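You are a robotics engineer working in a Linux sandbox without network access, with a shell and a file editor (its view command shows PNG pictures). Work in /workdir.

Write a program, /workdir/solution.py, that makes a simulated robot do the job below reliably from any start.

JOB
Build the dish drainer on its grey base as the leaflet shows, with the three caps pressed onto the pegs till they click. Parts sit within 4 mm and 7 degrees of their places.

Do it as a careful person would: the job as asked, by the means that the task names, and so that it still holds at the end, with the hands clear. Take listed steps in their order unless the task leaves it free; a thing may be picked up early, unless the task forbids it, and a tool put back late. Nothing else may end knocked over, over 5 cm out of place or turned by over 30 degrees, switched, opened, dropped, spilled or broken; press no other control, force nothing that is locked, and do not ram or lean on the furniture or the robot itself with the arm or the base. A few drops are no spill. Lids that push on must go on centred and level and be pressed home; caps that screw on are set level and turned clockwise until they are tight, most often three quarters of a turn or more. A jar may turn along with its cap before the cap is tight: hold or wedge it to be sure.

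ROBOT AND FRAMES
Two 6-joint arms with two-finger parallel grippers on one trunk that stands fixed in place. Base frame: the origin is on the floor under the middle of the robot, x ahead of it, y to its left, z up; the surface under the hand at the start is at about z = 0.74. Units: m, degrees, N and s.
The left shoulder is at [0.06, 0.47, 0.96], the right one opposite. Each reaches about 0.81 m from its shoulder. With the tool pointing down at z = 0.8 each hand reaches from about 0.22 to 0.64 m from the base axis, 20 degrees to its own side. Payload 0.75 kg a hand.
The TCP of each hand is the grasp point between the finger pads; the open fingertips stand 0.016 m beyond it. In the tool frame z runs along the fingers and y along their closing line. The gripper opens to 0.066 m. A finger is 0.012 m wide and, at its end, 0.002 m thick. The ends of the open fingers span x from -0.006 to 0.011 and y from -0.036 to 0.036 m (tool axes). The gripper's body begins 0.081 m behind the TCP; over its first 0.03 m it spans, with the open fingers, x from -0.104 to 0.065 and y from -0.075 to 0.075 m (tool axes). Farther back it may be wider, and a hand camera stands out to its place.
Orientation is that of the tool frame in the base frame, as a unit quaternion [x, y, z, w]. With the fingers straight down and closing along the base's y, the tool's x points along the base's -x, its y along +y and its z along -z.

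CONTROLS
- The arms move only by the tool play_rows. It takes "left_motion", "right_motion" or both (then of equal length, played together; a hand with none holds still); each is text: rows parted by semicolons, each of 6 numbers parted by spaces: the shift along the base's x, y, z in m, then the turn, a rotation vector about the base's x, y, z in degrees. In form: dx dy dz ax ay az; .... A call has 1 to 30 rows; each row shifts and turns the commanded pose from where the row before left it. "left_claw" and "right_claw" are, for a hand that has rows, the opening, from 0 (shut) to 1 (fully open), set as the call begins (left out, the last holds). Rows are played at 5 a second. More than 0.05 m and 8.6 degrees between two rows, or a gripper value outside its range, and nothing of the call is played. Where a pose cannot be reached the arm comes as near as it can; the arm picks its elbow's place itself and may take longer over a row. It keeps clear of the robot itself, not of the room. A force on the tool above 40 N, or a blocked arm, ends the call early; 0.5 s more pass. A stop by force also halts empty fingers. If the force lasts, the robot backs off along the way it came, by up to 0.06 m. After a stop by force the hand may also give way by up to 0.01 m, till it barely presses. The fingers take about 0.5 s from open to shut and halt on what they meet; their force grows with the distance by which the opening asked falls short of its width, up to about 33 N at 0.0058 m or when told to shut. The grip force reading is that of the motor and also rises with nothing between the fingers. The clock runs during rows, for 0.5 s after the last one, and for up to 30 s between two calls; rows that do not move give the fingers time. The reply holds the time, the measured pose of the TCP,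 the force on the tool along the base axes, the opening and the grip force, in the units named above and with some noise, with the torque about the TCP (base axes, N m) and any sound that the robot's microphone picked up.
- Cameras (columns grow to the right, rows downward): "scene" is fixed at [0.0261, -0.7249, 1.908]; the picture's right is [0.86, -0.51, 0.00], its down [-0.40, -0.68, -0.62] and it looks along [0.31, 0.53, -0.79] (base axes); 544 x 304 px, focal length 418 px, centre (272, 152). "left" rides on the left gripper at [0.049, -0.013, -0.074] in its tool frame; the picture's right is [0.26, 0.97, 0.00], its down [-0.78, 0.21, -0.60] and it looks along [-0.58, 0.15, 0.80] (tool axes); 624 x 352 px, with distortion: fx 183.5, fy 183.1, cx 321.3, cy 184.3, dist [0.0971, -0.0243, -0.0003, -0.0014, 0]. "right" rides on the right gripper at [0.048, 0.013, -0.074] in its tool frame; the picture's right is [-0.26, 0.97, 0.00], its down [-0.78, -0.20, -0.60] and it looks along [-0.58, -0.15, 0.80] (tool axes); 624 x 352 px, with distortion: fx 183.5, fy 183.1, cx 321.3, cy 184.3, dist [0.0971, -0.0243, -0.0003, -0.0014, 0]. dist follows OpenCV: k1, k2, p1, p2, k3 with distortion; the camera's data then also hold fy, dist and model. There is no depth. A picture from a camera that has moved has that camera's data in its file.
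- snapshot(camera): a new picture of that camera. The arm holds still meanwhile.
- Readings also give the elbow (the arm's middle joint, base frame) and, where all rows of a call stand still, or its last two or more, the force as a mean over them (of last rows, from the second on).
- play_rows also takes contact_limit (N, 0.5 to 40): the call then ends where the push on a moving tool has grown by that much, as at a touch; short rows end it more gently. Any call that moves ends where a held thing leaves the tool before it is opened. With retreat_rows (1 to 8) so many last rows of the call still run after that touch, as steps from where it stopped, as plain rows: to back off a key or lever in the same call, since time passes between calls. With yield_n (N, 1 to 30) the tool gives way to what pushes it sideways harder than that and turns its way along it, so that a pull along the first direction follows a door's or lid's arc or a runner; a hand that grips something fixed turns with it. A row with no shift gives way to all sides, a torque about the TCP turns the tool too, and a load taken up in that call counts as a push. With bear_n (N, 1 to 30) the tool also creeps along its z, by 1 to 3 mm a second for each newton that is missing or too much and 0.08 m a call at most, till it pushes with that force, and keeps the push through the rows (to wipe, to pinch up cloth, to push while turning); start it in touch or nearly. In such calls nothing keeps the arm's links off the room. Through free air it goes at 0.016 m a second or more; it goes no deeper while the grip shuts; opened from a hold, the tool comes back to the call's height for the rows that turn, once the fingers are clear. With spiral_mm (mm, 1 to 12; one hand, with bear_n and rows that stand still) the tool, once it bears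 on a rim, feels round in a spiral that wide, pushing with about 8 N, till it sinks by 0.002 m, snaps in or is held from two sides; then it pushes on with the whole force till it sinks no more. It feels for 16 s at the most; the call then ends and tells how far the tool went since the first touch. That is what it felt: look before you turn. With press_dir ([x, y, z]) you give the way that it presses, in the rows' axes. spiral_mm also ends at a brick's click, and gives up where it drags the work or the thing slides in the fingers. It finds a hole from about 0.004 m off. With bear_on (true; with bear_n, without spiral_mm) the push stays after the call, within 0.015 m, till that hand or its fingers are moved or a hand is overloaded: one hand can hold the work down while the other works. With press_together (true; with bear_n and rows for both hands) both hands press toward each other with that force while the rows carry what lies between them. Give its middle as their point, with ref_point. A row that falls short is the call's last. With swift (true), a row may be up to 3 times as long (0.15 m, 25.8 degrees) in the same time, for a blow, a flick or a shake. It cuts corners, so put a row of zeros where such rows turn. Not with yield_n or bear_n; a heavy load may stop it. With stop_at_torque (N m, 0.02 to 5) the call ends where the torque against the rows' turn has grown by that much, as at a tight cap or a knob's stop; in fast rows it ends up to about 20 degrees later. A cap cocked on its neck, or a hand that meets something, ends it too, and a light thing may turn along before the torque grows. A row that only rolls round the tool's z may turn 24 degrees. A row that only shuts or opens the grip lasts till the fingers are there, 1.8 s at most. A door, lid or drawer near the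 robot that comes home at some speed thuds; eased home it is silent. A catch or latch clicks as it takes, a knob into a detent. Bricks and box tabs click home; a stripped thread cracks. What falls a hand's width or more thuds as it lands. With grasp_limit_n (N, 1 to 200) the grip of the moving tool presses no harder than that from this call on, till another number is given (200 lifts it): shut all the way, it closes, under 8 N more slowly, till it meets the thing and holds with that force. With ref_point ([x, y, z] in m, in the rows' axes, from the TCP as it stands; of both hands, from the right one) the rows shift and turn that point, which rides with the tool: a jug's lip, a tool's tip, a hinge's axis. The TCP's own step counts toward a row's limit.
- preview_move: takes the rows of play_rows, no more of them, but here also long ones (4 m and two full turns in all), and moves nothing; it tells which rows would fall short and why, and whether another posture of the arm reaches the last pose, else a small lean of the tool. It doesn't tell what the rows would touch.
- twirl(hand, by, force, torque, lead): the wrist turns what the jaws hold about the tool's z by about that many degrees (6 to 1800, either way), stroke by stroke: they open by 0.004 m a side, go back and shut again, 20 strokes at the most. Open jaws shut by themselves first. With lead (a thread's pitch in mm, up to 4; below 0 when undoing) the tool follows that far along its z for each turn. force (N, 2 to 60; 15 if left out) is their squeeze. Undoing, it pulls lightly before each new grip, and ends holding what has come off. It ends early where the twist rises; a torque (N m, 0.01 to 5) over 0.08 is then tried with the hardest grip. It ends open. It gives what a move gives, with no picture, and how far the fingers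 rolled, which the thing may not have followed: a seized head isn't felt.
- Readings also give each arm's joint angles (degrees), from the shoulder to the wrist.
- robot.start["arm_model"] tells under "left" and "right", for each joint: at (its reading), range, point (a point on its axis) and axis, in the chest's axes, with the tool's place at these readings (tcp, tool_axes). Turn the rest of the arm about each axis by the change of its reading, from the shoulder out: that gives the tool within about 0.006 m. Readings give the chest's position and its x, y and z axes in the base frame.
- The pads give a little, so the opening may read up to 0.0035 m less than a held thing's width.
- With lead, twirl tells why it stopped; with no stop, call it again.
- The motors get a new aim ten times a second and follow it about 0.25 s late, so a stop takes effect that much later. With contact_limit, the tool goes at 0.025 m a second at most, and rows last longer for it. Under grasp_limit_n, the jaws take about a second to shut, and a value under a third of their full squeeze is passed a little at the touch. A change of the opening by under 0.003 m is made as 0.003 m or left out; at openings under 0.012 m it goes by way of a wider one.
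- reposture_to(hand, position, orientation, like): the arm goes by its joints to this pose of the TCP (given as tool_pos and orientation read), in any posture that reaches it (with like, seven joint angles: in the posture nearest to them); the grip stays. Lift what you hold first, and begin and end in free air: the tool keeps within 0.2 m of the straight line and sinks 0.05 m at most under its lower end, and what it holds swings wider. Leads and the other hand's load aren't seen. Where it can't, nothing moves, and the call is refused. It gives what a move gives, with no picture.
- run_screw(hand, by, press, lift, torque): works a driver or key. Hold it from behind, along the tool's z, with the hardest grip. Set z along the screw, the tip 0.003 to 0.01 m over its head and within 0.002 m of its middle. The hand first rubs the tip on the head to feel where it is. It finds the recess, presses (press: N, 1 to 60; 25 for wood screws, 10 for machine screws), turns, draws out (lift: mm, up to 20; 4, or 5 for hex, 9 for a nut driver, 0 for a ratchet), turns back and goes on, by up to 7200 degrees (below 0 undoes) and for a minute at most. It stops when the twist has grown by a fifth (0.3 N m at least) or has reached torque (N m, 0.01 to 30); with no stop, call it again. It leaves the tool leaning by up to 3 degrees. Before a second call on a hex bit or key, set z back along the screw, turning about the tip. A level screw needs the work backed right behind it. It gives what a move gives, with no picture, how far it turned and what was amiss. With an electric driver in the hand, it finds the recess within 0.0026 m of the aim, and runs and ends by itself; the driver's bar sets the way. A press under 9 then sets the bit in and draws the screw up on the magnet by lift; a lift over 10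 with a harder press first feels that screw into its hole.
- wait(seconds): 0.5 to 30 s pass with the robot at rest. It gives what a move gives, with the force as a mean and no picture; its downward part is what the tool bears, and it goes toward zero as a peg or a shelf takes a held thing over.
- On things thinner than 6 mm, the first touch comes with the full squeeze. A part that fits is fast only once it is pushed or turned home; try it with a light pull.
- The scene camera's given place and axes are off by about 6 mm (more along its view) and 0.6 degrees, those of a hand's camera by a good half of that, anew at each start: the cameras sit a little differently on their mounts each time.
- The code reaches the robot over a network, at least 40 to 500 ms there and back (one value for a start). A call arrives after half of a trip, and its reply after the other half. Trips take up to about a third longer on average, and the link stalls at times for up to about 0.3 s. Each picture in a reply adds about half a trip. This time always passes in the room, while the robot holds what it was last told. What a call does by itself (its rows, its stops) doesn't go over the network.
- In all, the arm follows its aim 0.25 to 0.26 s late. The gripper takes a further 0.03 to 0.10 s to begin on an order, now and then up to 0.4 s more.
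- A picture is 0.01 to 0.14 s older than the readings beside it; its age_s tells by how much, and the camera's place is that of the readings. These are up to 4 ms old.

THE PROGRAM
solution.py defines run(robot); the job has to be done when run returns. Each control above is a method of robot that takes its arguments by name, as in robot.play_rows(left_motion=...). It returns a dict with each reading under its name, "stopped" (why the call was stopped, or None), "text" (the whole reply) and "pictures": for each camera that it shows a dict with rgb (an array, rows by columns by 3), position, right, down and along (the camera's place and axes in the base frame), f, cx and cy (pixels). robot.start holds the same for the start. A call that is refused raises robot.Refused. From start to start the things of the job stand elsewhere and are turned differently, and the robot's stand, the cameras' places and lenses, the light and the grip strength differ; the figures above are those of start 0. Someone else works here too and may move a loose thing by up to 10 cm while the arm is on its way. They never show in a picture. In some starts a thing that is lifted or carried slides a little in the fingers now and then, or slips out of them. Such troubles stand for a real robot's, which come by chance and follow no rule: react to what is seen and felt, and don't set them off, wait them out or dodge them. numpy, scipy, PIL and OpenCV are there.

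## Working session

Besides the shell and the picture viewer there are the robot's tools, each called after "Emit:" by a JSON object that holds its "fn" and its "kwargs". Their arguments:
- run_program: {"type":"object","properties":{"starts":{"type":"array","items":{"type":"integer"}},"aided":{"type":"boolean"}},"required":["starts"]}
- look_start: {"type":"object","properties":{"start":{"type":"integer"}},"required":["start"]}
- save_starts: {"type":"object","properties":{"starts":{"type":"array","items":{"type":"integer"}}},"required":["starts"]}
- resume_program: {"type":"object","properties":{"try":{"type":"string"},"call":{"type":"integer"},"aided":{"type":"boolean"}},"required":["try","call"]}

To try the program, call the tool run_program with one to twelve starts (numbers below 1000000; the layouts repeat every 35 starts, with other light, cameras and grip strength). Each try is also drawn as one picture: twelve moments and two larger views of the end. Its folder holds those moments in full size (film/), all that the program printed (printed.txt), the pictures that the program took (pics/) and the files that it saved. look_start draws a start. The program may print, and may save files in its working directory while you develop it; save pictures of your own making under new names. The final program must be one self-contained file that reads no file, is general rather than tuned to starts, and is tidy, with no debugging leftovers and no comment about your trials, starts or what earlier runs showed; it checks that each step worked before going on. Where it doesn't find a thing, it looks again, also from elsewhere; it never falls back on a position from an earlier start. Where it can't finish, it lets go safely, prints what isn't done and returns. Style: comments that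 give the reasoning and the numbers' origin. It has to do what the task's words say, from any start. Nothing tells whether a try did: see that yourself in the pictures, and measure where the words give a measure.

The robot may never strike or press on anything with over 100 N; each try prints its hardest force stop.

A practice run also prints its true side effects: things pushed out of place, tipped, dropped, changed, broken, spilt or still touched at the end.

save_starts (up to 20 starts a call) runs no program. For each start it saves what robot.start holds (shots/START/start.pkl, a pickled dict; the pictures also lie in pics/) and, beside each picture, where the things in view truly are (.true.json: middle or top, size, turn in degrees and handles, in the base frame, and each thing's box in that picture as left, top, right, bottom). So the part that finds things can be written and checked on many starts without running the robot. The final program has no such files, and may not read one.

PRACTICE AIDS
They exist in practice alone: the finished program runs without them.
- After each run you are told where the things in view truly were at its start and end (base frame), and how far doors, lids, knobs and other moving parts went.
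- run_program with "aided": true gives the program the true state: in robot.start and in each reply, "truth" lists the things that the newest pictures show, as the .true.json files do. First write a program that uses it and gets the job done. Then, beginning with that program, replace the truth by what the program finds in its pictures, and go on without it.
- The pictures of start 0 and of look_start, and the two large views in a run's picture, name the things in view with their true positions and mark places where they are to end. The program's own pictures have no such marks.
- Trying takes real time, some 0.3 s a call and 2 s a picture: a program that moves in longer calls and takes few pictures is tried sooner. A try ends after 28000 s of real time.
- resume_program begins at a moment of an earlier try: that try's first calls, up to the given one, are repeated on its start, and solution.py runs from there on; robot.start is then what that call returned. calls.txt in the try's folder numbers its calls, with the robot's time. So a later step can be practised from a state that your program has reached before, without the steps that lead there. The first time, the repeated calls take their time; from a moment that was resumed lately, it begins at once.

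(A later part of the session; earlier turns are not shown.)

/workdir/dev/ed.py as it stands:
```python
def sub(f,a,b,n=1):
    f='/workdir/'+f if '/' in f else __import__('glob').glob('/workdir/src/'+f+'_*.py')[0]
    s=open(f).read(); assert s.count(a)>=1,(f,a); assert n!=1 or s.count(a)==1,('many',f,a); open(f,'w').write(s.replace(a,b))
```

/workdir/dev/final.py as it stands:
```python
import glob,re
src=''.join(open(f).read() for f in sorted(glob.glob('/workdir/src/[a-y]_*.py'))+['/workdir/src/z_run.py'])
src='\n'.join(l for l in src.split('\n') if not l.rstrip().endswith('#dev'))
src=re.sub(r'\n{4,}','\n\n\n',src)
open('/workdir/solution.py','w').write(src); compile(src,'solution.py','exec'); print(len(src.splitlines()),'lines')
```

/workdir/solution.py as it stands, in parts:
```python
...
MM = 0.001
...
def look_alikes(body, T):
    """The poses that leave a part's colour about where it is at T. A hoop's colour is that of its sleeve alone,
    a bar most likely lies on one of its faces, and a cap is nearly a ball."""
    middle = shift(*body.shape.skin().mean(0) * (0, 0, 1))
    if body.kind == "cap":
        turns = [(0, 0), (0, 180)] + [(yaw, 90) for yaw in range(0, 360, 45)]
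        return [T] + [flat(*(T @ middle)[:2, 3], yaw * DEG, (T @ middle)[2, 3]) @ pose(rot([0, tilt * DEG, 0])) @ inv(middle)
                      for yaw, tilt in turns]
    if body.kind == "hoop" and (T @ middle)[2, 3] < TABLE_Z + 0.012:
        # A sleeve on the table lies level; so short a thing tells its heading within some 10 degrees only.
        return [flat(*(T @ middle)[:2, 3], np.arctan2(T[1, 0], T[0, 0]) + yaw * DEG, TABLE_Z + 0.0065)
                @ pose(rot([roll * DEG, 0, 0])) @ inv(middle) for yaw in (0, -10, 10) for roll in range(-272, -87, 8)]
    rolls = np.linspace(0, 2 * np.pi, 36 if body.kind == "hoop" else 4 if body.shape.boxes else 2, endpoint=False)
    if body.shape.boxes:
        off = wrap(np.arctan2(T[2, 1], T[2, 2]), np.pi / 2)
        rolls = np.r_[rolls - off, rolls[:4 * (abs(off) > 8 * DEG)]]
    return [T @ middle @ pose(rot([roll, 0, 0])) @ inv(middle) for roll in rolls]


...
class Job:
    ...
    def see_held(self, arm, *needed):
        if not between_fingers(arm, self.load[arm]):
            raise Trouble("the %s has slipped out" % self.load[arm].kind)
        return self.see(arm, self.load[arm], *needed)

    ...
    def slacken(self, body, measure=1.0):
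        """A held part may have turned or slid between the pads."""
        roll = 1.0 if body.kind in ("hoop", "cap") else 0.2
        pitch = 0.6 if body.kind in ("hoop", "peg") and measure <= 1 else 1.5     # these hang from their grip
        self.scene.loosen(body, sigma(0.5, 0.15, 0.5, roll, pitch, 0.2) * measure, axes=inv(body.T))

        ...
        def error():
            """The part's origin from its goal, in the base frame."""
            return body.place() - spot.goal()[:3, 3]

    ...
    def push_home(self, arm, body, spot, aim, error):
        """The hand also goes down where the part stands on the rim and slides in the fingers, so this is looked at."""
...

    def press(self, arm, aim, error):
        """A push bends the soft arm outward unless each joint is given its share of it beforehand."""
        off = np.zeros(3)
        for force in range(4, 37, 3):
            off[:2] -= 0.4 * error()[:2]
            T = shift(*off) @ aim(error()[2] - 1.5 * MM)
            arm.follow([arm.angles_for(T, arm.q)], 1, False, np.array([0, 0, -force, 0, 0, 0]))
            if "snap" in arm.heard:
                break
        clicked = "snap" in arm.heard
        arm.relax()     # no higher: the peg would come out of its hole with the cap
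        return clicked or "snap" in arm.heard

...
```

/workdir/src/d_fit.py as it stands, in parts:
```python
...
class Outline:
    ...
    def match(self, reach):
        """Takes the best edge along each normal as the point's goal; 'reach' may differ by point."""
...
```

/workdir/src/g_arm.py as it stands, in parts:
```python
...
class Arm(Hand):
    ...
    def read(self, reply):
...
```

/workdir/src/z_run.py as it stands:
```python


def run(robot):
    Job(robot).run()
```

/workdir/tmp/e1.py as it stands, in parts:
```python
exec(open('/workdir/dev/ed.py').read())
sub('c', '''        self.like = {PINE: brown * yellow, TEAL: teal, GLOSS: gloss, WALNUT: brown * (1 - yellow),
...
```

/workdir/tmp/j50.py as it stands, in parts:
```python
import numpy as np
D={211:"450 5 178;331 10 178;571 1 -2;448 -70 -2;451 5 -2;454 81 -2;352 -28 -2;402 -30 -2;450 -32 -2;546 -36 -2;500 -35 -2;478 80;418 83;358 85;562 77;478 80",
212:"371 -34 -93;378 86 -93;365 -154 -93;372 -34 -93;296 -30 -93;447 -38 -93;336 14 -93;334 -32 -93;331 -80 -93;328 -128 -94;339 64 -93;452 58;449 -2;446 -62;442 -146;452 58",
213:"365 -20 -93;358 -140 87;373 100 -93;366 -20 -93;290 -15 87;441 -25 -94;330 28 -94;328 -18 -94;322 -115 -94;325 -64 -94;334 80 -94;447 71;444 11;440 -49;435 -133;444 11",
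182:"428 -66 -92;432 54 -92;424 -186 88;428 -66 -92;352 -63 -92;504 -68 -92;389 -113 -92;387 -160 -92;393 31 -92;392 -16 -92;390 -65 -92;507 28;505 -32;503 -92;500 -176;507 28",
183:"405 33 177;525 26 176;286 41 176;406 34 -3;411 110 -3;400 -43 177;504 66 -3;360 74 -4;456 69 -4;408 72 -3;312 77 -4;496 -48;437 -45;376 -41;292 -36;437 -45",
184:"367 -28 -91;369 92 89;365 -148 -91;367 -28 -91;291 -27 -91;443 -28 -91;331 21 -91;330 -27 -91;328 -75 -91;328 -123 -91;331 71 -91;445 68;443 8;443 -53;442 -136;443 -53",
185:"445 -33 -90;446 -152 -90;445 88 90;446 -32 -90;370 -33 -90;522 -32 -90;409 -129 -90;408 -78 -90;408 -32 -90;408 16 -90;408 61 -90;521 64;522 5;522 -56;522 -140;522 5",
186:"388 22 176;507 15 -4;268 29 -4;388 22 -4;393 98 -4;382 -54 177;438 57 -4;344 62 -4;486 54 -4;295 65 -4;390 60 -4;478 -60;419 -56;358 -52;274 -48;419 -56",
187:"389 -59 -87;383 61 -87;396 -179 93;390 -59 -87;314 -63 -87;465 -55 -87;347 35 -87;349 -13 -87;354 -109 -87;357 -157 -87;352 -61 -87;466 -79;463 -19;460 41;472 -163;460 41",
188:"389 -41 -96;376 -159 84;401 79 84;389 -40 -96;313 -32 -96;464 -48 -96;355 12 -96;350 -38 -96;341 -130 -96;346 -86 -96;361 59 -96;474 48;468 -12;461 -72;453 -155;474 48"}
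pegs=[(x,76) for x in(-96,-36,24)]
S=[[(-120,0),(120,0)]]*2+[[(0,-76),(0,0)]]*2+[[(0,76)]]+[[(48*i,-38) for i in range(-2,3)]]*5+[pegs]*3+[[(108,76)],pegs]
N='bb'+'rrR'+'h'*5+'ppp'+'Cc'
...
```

View /workdir/tmp/m.jpg

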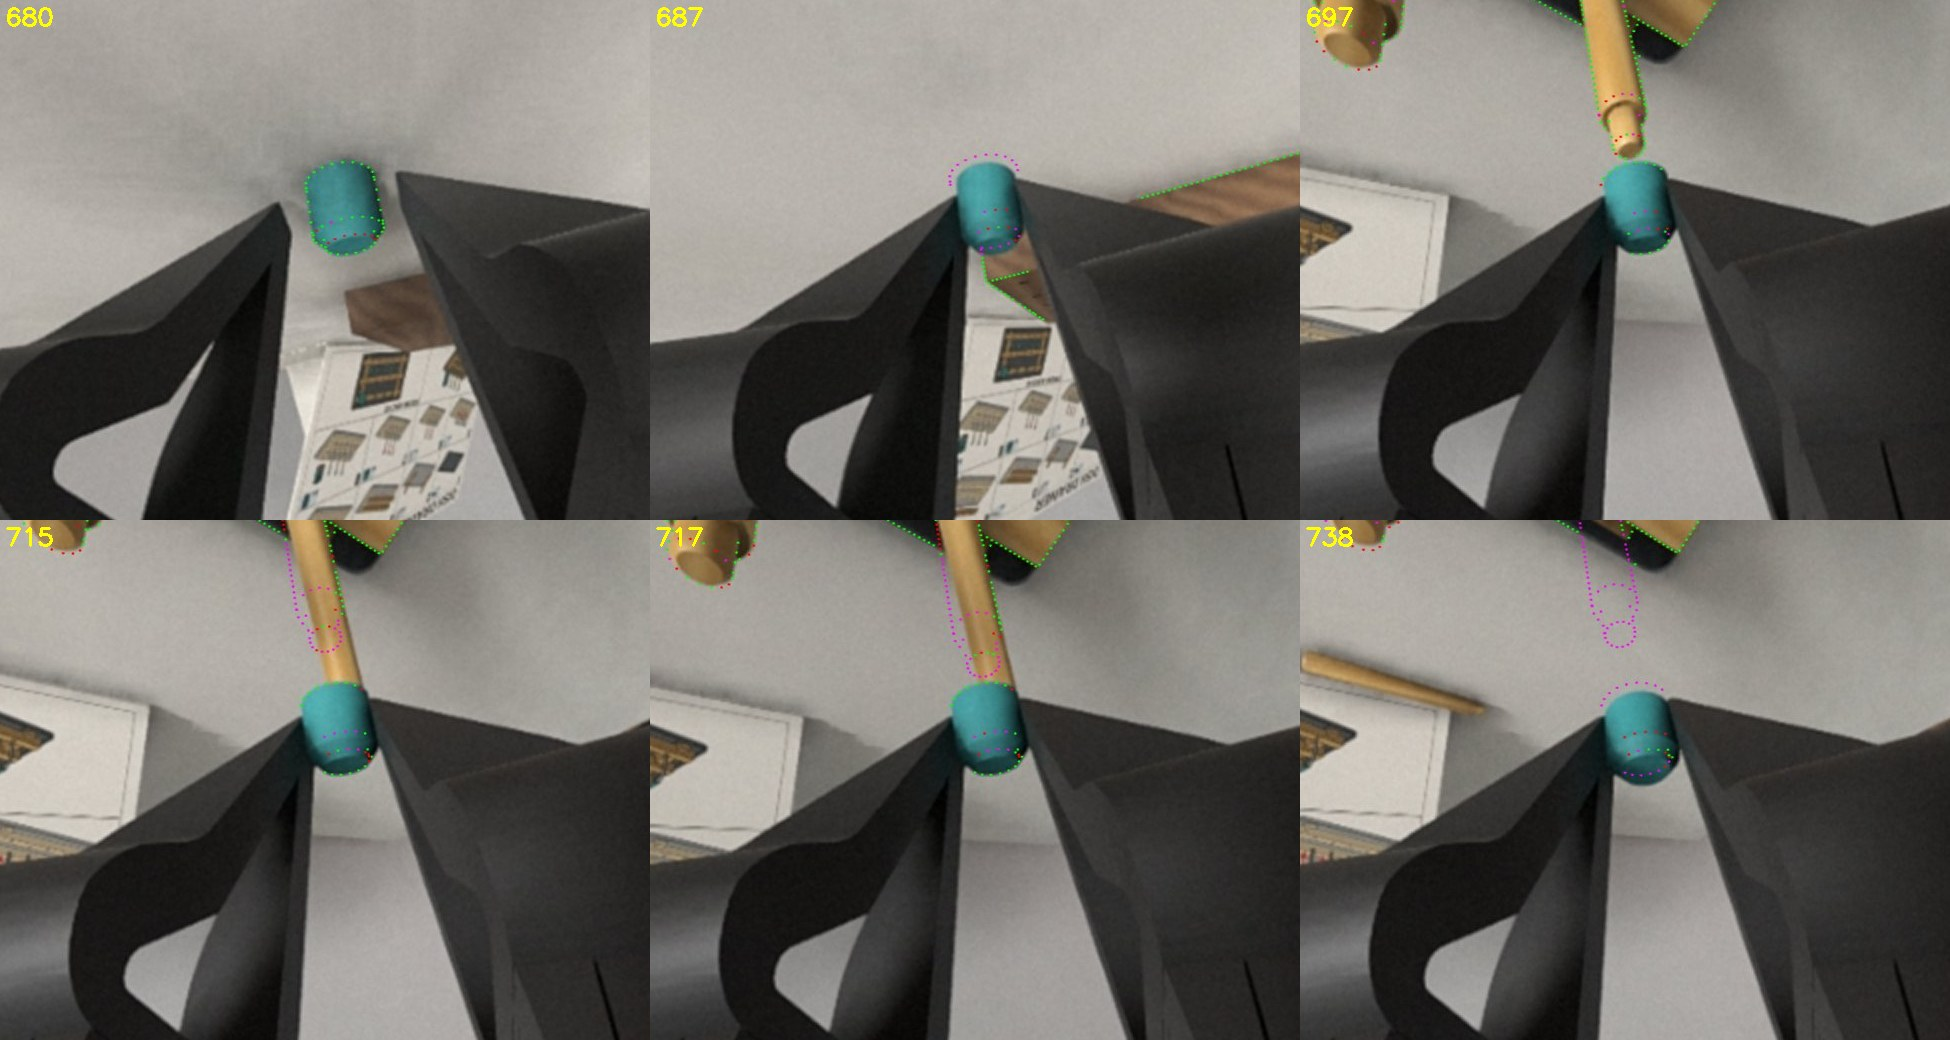

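```bash
cd /workdir; sed -n 120,304p src/j_scene.py
```

```text
        body.T, body.parent, body.doubts = body.world(), None, 0

    def settle(self, body):
        """Tells from a part's pose whether it is home in a seat or slot, stands on the table or lies astray."""
        X, feet = body.world(), KINDS[body.kind].feet
        self.vacate(body)
        body.handling = handling(body.kind, X)
        lean = np.cross(X[:3, 2], UP)
        upright = pose(rot(lean) @ X[:3, :3], X[:3, 3])
        for spot in self.spots(body.kind):
            goal = spot.goal()
            # Of the headings in which the part looks alike it takes the seat's, since other seats follow it.
            turn = max(spot.kind.turns, key=lambda turn: goal[:3, 0] @ (X @ turn)[:3, 0])
            off = apply(X @ turn, feet) - apply(goal, feet)
            # A seat leaves under 2 mm of play, and what stands on its rim is 7 mm higher at least; so a part that
            # is no higher than its seat is in it. One that others are seated on is there, however little of it shows.
            measure = 1 + 2 * any(seat.body and spot in seat.supports for seats in self.seats.values() for seat in seats)
            down = -0.01 < off[:, 2].min() and off[:, 2].max() < 0.0035 * measure
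            down &= body.kind != "cap" or spot.clicked      # a loose cap stands only 2 mm higher than a fast one
            near = np.linalg.norm(off[:, :2], axis=1).max() < 0.0045 * measure
            if spot.body is None and down and near and X[2, 2] > np.cos(5 * DEG * measure):
                T = shift(0, 0, goal[2, 3] - X[2, 3]) @ (X if body.kind in IN_HOLE else upright) @ turn
                spot.body = body
                return self.put(body, inv(spot.parent.world()) @ T, IN_HOLE.get(body.kind, level(0.7, 0.3)), spot.parent)
        for floor, parent in ((TABLE_Z, None), (TABLE_Z + 0.006, self.tray)):
            if np.abs(apply(X, feet)[:, 2] - floor).max() < 0.0028 and X[2, 2] > np.cos(5 * DEG):
                T = shift(0, 0, floor - X[2, 3]) @ upright
                return self.put(body, T if parent is None else inv(parent.T) @ T, level(1, 0.5), parent)
        if len(body.handling.turns) > 2:    # a round part is described with its y level, so that a grasp closes level
            X = X @ flat(0, 0, np.arctan2(-X[2, 1], -X[2, 0]))
        return self.put(body, X, sigma(1.5, 1.5, 1.5, 2, 2, 1))

    def obstacles(self, *without):
        return Obstacles((body.shape, body.world()) for body in self.bodies + self.scenery if body not in without)

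    def prior(self, body):
        return IN_HOLE[body.kind] if body.parent is self.holder else level(6, 3)

    def find_edge(self, pictures):
        """The table's near edge runs across, somewhere before the tray: the floor turns to bare top there."""
        bare, seen = AREA.lay(self, pictures, TABLE_Z, lambda picture: picture.bare)
        x, y = AREA.xy[:, 0, 0], AREA.xy[0, :, 1]
        middle = np.abs(y - self.tray.T[1, 3]) < 0.4
        share = (bare * seen)[:, middle].sum(1) / (seen[:, middle].sum(1) + 5)
        rise = np.convolve(share, np.repeat([1, -1], 8), "same") * (x < self.tray.T[0, 3] - 0.1)
        self.edge = x[np.argmax(rise)]
        self.reachable = (x > self.edge)[:, None] & (np.abs(y - self.tray.T[1, 3]) < 0.7) & (FROM_SHOULDERS.min(0) < 0.8)

    def bound_table(self, pictures):
        """Things are put down between those that stood there and on bare top that adjoins them, up to 25 mm
        from its end. Not behind the tray: the leaflet leans there."""
        bare, seen = AREA.lay(self, pictures, TABLE_Z, lambda picture: picture.bare)
        x, y, back = AREA.xy[:, 0, 0], AREA.xy[0, :, 1], self.tray.T[0, 3] + 0.13
        taken = np.concatenate([apply(body.world(), body.shape.P)[:, 1] for body in self.bodies])
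        between = (y > taken.min() - 0.02) & (y < taken.max() + 0.02)
        stretches = ndimage.label(between | ((bare * (seen > 0.1))[(x > self.edge + 0.02) & (x < back)].mean(0) > 0.8))[0]
        top = y[stretches == stretches[between][0]]
        self.table = np.array([(self.edge, min(top[0] + 0.025, taken.min())), (back, max(top[-1] - 0.025, taken.max()))])

    def riders(self, body):
        return [one for ones in self.parts.values() for one in ones if one.parent is body]

    def confirm(self, pictures, body, T, spread):
        """Tries the body near T. Returns how well its edges and its colour agree with the pictures, up to 2."""
        self.put(body, T, spread)
        for rider in self.riders(body):
            self.put(rider, rider.T, IN_HOLE.get(rider.kind, level(1, 0.5)) / 3, body)
        views, group = best_views(self, pictures, body, 3), [body] + self.riders(body)
        shown, fitting = np.array(list(self.fit(views, group, scan=True).values())).T
        fitting, colour = shown @ fitting / (shown.sum() + 1), colour_share(self, views, group)
        log("confirm %s %s: %.0f %.2f colour %.2f" % (body.kind, body.place().round(3), shown.sum(), fitting, colour))  #dev
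        if fitting < 0.3 or colour < 0.6 or self.table is None:
            return (fitting + colour) * (fitting > 0.3 and colour > 0.6)
        # Which way up it is shows in its holes. A pose that is not level has to fit clearly better than one that is.
        holes = max(hole_contrast(self, pictures, SHAPES[body.kind], body.T @ flat(0, 0, end)) for end in (0, np.pi))
        log("   holes %.2f up %.2f" % (holes, body.T[2, 2]))  #dev
        return fitting + colour + holes - 0.1 * (body in self.rails) - 0.08 * (body.T[2, 2] < np.cos(2 * DEG))

    def take_best(self, pictures, body, tries, close, enough=1.65):
        """Confirms the tries in turn till one is good enough, and keeps the best if it is sure. One that is only likely
        counts near the places looked at from 'close' by (anywhere if that is None); else it is where to look next."""
        before = self.save()
        best = (LIKELY, before)
        for arguments in tries:
            quality = self.confirm(pictures, body, *arguments)
            if quality > best[0]:
                best = (quality, self.save())
            self.restore(before)
            if quality > enough:
                break
        T = best[1][0][body][0]
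        near = close is None or any(np.linalg.norm(T[:3, 3] - place) < 0.15 for place in close)
        self.restore(best[1] if near or best[0] >= SURE else before)
        body.T, body.quality = T, best[0]
        return body in self.bodies

    def as_standing(self, pictures, body):
        """The tries for a body that stands on the table or on the tray's floor."""
        found = [T for score, T in find(self, pictures, body.kind, AREA, allowed=self.reachable) if score > 0.6]
        if body is self.holder:
            return [(T @ flat(0, 0, turn), level(8, 4)) for T in found[:2] for turn in (0, np.pi)]
        in_tray = [self.tray in self.bodies and (np.abs(apply(inv(self.tray.T), T[:3, 3])) < self.tray.shape.high).all()
                   for T in found]
        return [(shift(0, 0, 0.006 * inside) @ T, level(6, 3)) for T, inside in zip(found, in_tray)]

    def as_pushed(self, pictures, body):
        """The tray or the holder has not moved at all, or by 10 cm at most and with less than a quarter turn."""
        near = np.linalg.norm(AREA.xy - body.T[:2, 3], axis=-1) < 0.15
        found = [T @ flat(0, 0, np.pi * (T[:2, 0] @ body.T[:2, 0] < 0))
                 for _, T in find(self, pictures, body.kind, AREA, allowed=near)]
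        return [(T, level(8, 4)) for T in [body.T] + found]

    def as_seated(self, body):
        """One that was lost over a seat may have fallen into it."""
        seats = [spot.goal() for spot in self.spots(body.kind) if spot.body is None and spot.parent in self.bodies]
        return [(shift(0, 0, 0.003) @ T, sigma(3, 3, 4, 3, 3, 2))
                for T in seats if np.linalg.norm(T[:2, 3] - body.T[:2, 3]) < 0.04]

    def as_fallen(self, pictures, body):
        """A part that fell may lie anyhow. If it is not made out, the likeliest spot of its colour is looked at next."""
        clues = Clues(self, pictures, body.shape)
        places = clues.peaks(self.table[0] - (0, 0.02), self.table[1] + (0.05, 0.02))
        found = sorted((clues.best_pose(place) for place in places), key=lambda one: -one[0])
        log("clues", [(round(float(s), 2), X[:3, 3].round(3).tolist()) for s, X in found])  #dev
        if found:
            body.T = found[0][1]
        spread = sigma(2, 2, 2, *[10 if body.kind == "cap" else 3] * 3)
        return [(X, spread) for clue, T in found if clue > max(0.15, 0.7 * found[0][0])
                for X in look_alikes(body, T) if self.can_lie(body, X)]

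    def can_lie(self, body, X):
        """No part lies in the table, and a hoop's legs rest on something: steel shows too faintly to rule out legs
        in the air. The limits are the wire's radius and half the step between the tries, and for things 4 mm more."""
        points = apply(X, body.shape.bulk[:, :3])
        if body.kind == "hoop":
            legs, balls = points[body.shape.bulk[:, 2] < 0.055], self.obstacles(body).balls
            gaps = np.linalg.norm(legs[:, None] - balls[:, :3], axis=-1) - balls[:, 3]
            if gaps.min() > 0.014 and legs[:, 2].min() > TABLE_Z + 0.01:
                return False
        return points[:, 2].min() > TABLE_Z - 0.006

    def find_part(self, pictures, body, close):
        if self.table is None:
            return self.take_best(pictures, body, self.as_standing(pictures, body), close)
        if body.kind in HOLDER_SLOTS and self.take_best(pictures, body, self.as_seated(body), []):
            return True
        # On its side or upside down a part can pass for one that stands, so all ways are compared.
        tries = [] if body.kind in HOLDER_SLOTS else self.as_seated(body) + self.as_standing(pictures, body)[:3]
        tries += self.as_fallen(pictures, body)
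        return self.take_best(pictures, body, tries, close, 1.92 if body.shape.boxes else 2.5)

    def sort_rails(self, pictures, rails):
        """The rails differ by their holes alone, which also tell the peg rail's ends apart."""
        poses = [[rail.T, rail.T @ flat(0, 0, np.pi)] for rail in rails]
        views = [best_views(self, pictures, rail, 3) for rail in rails]
        contrast = np.array([[[hole_contrast(self, seen, SHAPES[rail.kind], T) for T in both]
                              for seen, both in zip(views, poses)] for rail in rails])
        log("holes", str(contrast[-2:].astype(float).round(2).tolist()))  #dev
        for i, j in zip(*linear_sum_assignment(-contrast.max(2))):
            self.put(rails[i], poses[j][contrast[i, j].argmax()], level(2, 1))
            rails[i].shape = SHAPES[rails[i].kind]

    def find_parts(self, pictures, close):
        """Large things first: each makes the cameras' places surer and explains its colour away for the next."""
        tries = self.as_standing if self.table is None else self.as_pushed
        if self.tray not in self.bodies and not self.take_best(pictures, self.tray, tries(pictures, self.tray), None):
            return []
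        if self.table is None:
            self.find_edge(pictures)
            self.scenery = [Node("leaflet", find_leaflet(self, pictures, self.tray.place()), None, "leaflet")]
        if self.holder not in self.bodies:
            self.take_best(pictures, self.holder, tries(pictures, self.holder), None)
        others = [body for kind in ("bearer", "hoop", "peg", "cup", "cap") for body in self.parts[kind]]
        wanted = [body for body in self.rails + others if body not in self.bodies and body.parent is None]
        rails = [body for body in wanted if body in self.rails]
        for rail in rails:
            rail.shape = SHAPES["rail"]
        for body in wanted:
            self.find_part(pictures, body, close)
        if rails and all(rail in self.bodies for rail in rails):
            self.sort_rails(pictures, rails)
        else:
            for rail in rails:
                self.forget(rail)
        return [body for body in wanted if body in self.bodies]
```

```bash
cd /workdir; cat > tmp/press.py <<'E'
import glob,re,collections,numpy as np
seqs=[]
for f in sorted(glob.glob('runs/04[69]_*/log.txt')+glob.glob('runs/05[014]_*/log.txt')):
    cur=None; reach=None
    for l in open(f):
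        m=re.match(r'\d+ PLACE \w+ cap .* reach ([\d.]+) lean (\d+)',l)
        if m: reach=(float(m[1]),int(m[2]))
        m=re.match(r'(\d+) +press (\d+) \[(.*?)\] F \[(.*?)\](.*)',l)
        if m:
            if int(m[2])==4: cur=[]; seqs.append((f[5:17],reach,cur))
            cur.append((int(m[1]),int(m[2]),np.array(m[3].split(),float),np.array(m[4].split(),float),'snap' in m[5]))
ok=[s for s in seqs if s[2][-1][4]]
print(len(seqs),len(ok),sorted(collections.Counter(s[2][-1][1] for s in ok).items()))
print('Fz at click',np.percentile([s[2][-1][3][2] for s in ok],[0,10,50,90,100]),'max Fz before click',np.percentile([max(p[3][2] for p in s[2][:-1]) for s in ok],[0,10,50,90,100]))
print('z at click',np.percentile([s[2][-1][2][2] for s in ok],[0,5,50,95,100]),'|F| max',np.percentile([max(np.linalg.norm(p[3]) for p in s[2]) for s in ok],[50,90,100]))
for s in seqs:
    if not s[2][-1][4] or s[2][-1][1]>=28: print(s[0],s[2][0][0],s[1],'CLICK' if s[2][-1][4] else 'none ',' '.join('%d:%.1f/%.0f'%(p[1],p[2][2],p[3][2]) for p in s[2][2:]))
E
python3 tmp/press.py
```

```text
125 123 [(13, 2), (16, 23), (19, 35), (22, 39), (25, 23), (28, 1)]
Fz at click [ 7.3 13.1 15.  17.4 20. ] max Fz before click [ 4.4   9.14 12.2  14.88 16.8 ]
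z at click [-4.8  -1.69 -0.4   0.69  1.1 ] |F| max [16.78362297 18.92683314 20.61188977]
050_start213 765 (0.549, 20) CLICK 10:0.2/5 13:0.2/4 16:-0.3/10 19:-0.2/10 22:-0.4/15 25:-0.3/12 28:-1.5/18
054_start199 701 (0.581, 32) none  10:1.6/7 13:1.8/3 16:1.8/7 19:1.7/8 22:0.1/16 25:0.4/11 28:0.5/12 31:-0.0/18 34:0.1/17
054_start199 724 (0.581, 32) none  10:-28.8/1 13:-49.2/3 16:-62.2/8 19:-66.1/11 22:-66.0/8 25:-66.3/10 28:-66.3/11 31:-66.8/12 34:-71.9/23
```

```bash
cd /workdir; python3 - <<'E'
s=open('tmp/j50.py').read()
i=s.index('pegs=[')
D='''import numpy as np
D={200:"451 113 -85;442 233 -85;461 -6 -85;376 107 -85;452 114 -85;527 120 -85;422 15 -85;418 62 -85;415 108 -85;410 158 -85;406 208 -85;524 156;519 216;530 97;536 13;519 216",
201:"395 42 -5;276 53 175;515 31 -5;396 42 -5;403 118 -5;389 -33 175;447 76 -5;304 89 -5;495 71 -5;400 80 -5;354 84 -5;484 -42;365 -31;424 -37;281 -23;484 -42",
202:"377 100 -86;370 219 94;385 -20 94;302 95 -86;378 99 -86;454 104 -86;334 193 -86;343 49 -86;346 1 -86;340 97 -86;337 145 -86;452 140;447 200;455 80;460 -4;455 80",
203:"395 -34 -6;515 -45 -6;276 -22 -6;396 -33 -5;403 42 -5;389 -109 174;302 14 -5;352 9 -5;448 0 -5;402 4 -5;495 -5 -5;484 -119;365 -107;424 -112;282 -98;424 -112",
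204:"391 42 90;392 -78 90;390 162 -90;391 43 -90;315 42 -90;467 43 -89;353 42 -89;354 -6 -89;354 -54 -89;353 92 -89;353 138 -89;466 139;467 79;468 19;468 -65;467 79",
205:"451 104 -84;438 223 96;464 -16 96;451 103 -84;376 95 -84;527 112 -84;424 4 -84;419 52 -84;413 99 -84;403 193 -84;408 149 -84;530 88;523 148;516 208;539 5;523 148",
206:"430 -41 92;434 -161 92;426 79 -88;430 -41 -88;354 -43 -88;506 -38 -88;394 -90 -88;396 -138 -89;392 -42 -89;391 6 -88;389 52 -88;503 58;505 -2;507 -62;510 -146;505 -2",
207:"368 105 -3;488 100 -3;248 111 177;371 181 -3;368 105 -3;365 30 177;467 139 -2;417 141 -2;370 143 -2;322 145 -2;272 148 -2;460 25;341 31;400 28;257 35;341 31",
208:"480 83 -92;476 -37 -92;485 203 -92;481 83 -92;405 86 -92;556 80 -92;439 -12 -92;441 36 -92;447 180 -92;443 84 -92;444 134 -92;557 116;560 175;556 56;552 -28;560 175",
209:"375 29 84;387 148 -96;363 -91 84;300 36 85;375 29 -95;451 21 -96;338 34 -96;333 -14 -96;329 -64 -96;342 80 -96;347 128 -96;460 116;454 57;449 -3;440 -87;460 116",
210:"397 74 -88;393 195 -88;403 -45 92;322 72 -88;398 75 -88;473 78 -88;364 -22 -88;362 27 -88;360 74 -87;358 121 -88;356 169 -87;469 173;472 114;474 54;478 -30;472 114"}
'''
open('tmp/j54.py','w').write(D+s[i:])
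E
python3 tmp/j54.py | cut -c1-45; for d in runs/054_*; do echo -n "${d: -3} clicks $(grep -c '!! .*snap' $d/log.txt); "; done; echo; grep -B3 -A1 "TROUBLE out of reach" runs/054_start204/log.txt | cut -c1-260; grep -c Traceback runs/054_*/log.txt | tr '\n' ' '
```

```text
200 worst 2.7 mm (h), turn 0 deg | b0.6 b0.8 
201 worst 3.3 mm (h), turn 0 deg | b0.5 b0.5 
202 worst 1.6 mm (p), turn 0 deg | b0.9 b0.5 
203 worst 3.4 mm (h), turn 1 deg | b0.7 b0.7 
204 worst 2.4 mm (h), turn 1 deg | b0.0 b0.0 
205 worst 2.3 mm (h), turn 0 deg | b0.3 b0.7 
206 worst 1.7 mm (h), turn 1 deg | b0.1 b0.1 
207 worst 2.0 mm (h), turn 1 deg | b0.5 b0.5 
208 worst 1.6 mm (h), turn 0 deg | b0.5 b0.5 
209 worst 1.9 mm (h), turn 1 deg | b0.4 b0.6 
210 worst 2.7 mm (h), turn 1 deg | b1.5 b1.3 
199 clicks 1; 200 clicks 3; 201 clicks 3; 202 clicks 3; 203 clicks 3; 204 clicks 3; 205 clicks 3; 206 clicks 3; 207 clicks 3; 208 clicks 3; 209 clicks 3; 210 clicks 3; 
705    see [-0.2 -0.1 -0.5] cap [0.1 -0. 0. 0. 0. 0.] 15/1.00 c1.00 tray
710    see [0. -0.1 0.1] cap [-0. 0. 0. -0. 0. -0.] 15/1.00 c1.00 tray
711   !! left hand out of reach, approached as far as the arm can: row 2 (row 2: the arm would meet the robot's body; short by 0.008 m and 0.0 degrees)
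711 TROUBLE out of reach 
711 CK trouble t 910.5
--
823    see [0.3 0.5 -0.3] cap [0.4 0.2 0. 0. -0. 0.] 10/1.00 c1.00 tray
825    see [-0.1 0. 0.1] cap [-0.1 0. 0. 0. 0. -0.] 12/0.86 c1.00 tray
828   !! left hand out of reach, approached as far as the arm can: row 1 (row 1: the arm would meet the robot's body; short by 0.006 m and 0.0 degrees)
828 TROUBLE out of reach 
828 CK trouble t 1070.7
runs/054_start199/log.txt:0 runs/054_start200/log.txt:0 runs/054_start201/log.txt:0 runs/054_start202/log.txt:0 runs/054_start203/log.txt:0 runs/054_start204/log.txt:0 runs/054_start205/log.txt:0 runs/054_start206/log.txt:0 runs/054_start207/log.txt:0 runs/054_start208/log.txt:0 runs/054_start209/log.txt:0 runs/054_start210/log.txt:0 
```

```bash
cd /workdir; python3 - <<'E'
exec(open('/workdir/dev/ed.py').read())
sub('m', """        if body.kind == "cap":
            spot.clicked = self.press(arm, aim, error)
            return spot.clicked
""", """        if body.kind == "cap":
            spot.clicked = self.fasten(arm, body, aim, error)
            return spot.clicked
""")
sub('m', '''    def press(self, arm, aim, error):
        """A push bends the soft arm outward unless each joint is given its share of it beforehand."""
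        off = np.zeros(3)
        for force in range(4, 37, 3):
''', '''    def fasten(self, arm, cap, aim, error):
        """A cap that is on its peg but not fast would draw the peg out if it were lifted.
        So the fingers let it square itself on the peg, take it anew and press again."""
        for again in range(3):
            if again:
                arm.grip(arm.gap + 0.006)
                arm.grip(0)
            if self.press(arm, aim, error):
                return True
            self.slacken(cap)
            self.see_held(arm)
            if abs(error()[2]) > 4 * MM:
                break
        return False

    def press(self, arm, aim, error):
        """A push bends the soft arm outward unless each joint is given its share of it beforehand. The joints'
        friction takes up to half of it. A cap clicks at a reading of 20 N at most; 8 mm under its seat it has missed."""
        off = np.zeros(3)
        for force in range(4, 56, 3):
''')
sub('m', """            if "snap" in arm.heard:
                break
""", """            if "snap" in arm.heard or arm.force[2] > 25 or error()[2] < -8 * MM:
                break
""")
E
python3 dev/final.py; python3 dev/lint.py; diff tmp/final_0622.py solution.py; cp solution.py tmp/final_0912.py
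python3 - <<'E'
import importlib.util,numpy as np,types
spec=importlib.util.spec_from_file_location('s','/workdir/solution.py'); s=importlib.util.module_from_spec(spec); spec.loader.exec_module(s)
def case(name,click,z):
    ev=[]; st=dict(z=.007,grips=0)
    arm=types.SimpleNamespace(q=0,gap=.017,heard='',force=np.zeros(3),angles_for=lambda T,q:q,relax=lambda:ev.append('relax'))
    def follow(p,still,learn,push):
        f=-push[2]/2; arm.force=np.array([0,0,f]); st['z']=z(f,st); arm.heard='heard: snap' if click(f,st) else ''; st['f']=f
    def grip(g): st['grips']+=g==0; ev.append('grip%.3f'%g)
    arm.follow,arm.grip=follow,grip
    j=s.Job.__new__(s.Job); j.slacken=lambda b:None; j.see_held=lambda a:ev.append('see@%.0fN'%st['f'])
    spot=types.SimpleNamespace(clicked=False)
    print(name,j.push_home(arm,types.SimpleNamespace(kind='cap'),spot,lambda h:np.eye(4),lambda:np.array([0,0,st['z']])),spot.clicked,ev)
case('usual',lambda f,st:f>12,lambda f,st:0); case('hard',lambda f,st:f>22,lambda f,st:0)
case('regrip',lambda f,st:f>12 and st['grips'],lambda f,st:0); case('never',lambda f,st:False,lambda f,st:0); case('no peg',lambda f,st:False,lambda f,st:-.01)
E
rm -rf __pycache__
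```

```text
2990 lines
2991 lines; {120: 39, 125: 0, 130: 0, 135: 0, 140: 0}
2746c2746
<             spot.clicked = self.press(arm, aim, error)
---
>             spot.clicked = self.fasten(arm, body, aim, error)
2774a2775,2789
>     def fasten(self, arm, cap, aim, error):
>         """A cap that is on its peg but not fast would draw the peg out if it were lifted.
>         So the fingers let it square itself on the peg, take it anew and press again."""
>         for again in range(3):
>             if again:
>                 arm.grip(arm.gap + 0.006)
>                 arm.grip(0)
>             if self.press(arm, aim, error):
>                 return True
>             self.slacken(cap)
>             self.see_held(arm)
>             if abs(error()[2]) > 4 * MM:
>                 break
>         return False
> 
2776c2791,2792
<         """A push bends the soft arm outward unless each joint is given its share of it beforehand."""
---
>         """A push bends the soft arm outward unless each joint is given its share of it beforehand. The joints'
>         friction takes up to half of it. A cap clicks at a reading of 20 N at most; 8 mm under its seat it has missed."""
2778c2794
<         for force in range(4, 37, 3):
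---
>         for force in range(4, 56, 3):
2782c2798
<             if "snap" in arm.heard:
---
>             if "snap" in arm.heard or arm.force[2] > 25 or error()[2] < -8 * MM:
usual True True ['relax']
hard True True ['relax']
regrip True True ['relax', 'see@26N', 'grip0.023', 'grip0.000', 'relax']
never False False ['relax', 'see@26N', 'grip0.023', 'grip0.000', 'relax', 'see@26N', 'grip0.023', 'grip0.000', 'relax', 'see@26N']
no peg False False ['relax', 'see@2N']
```

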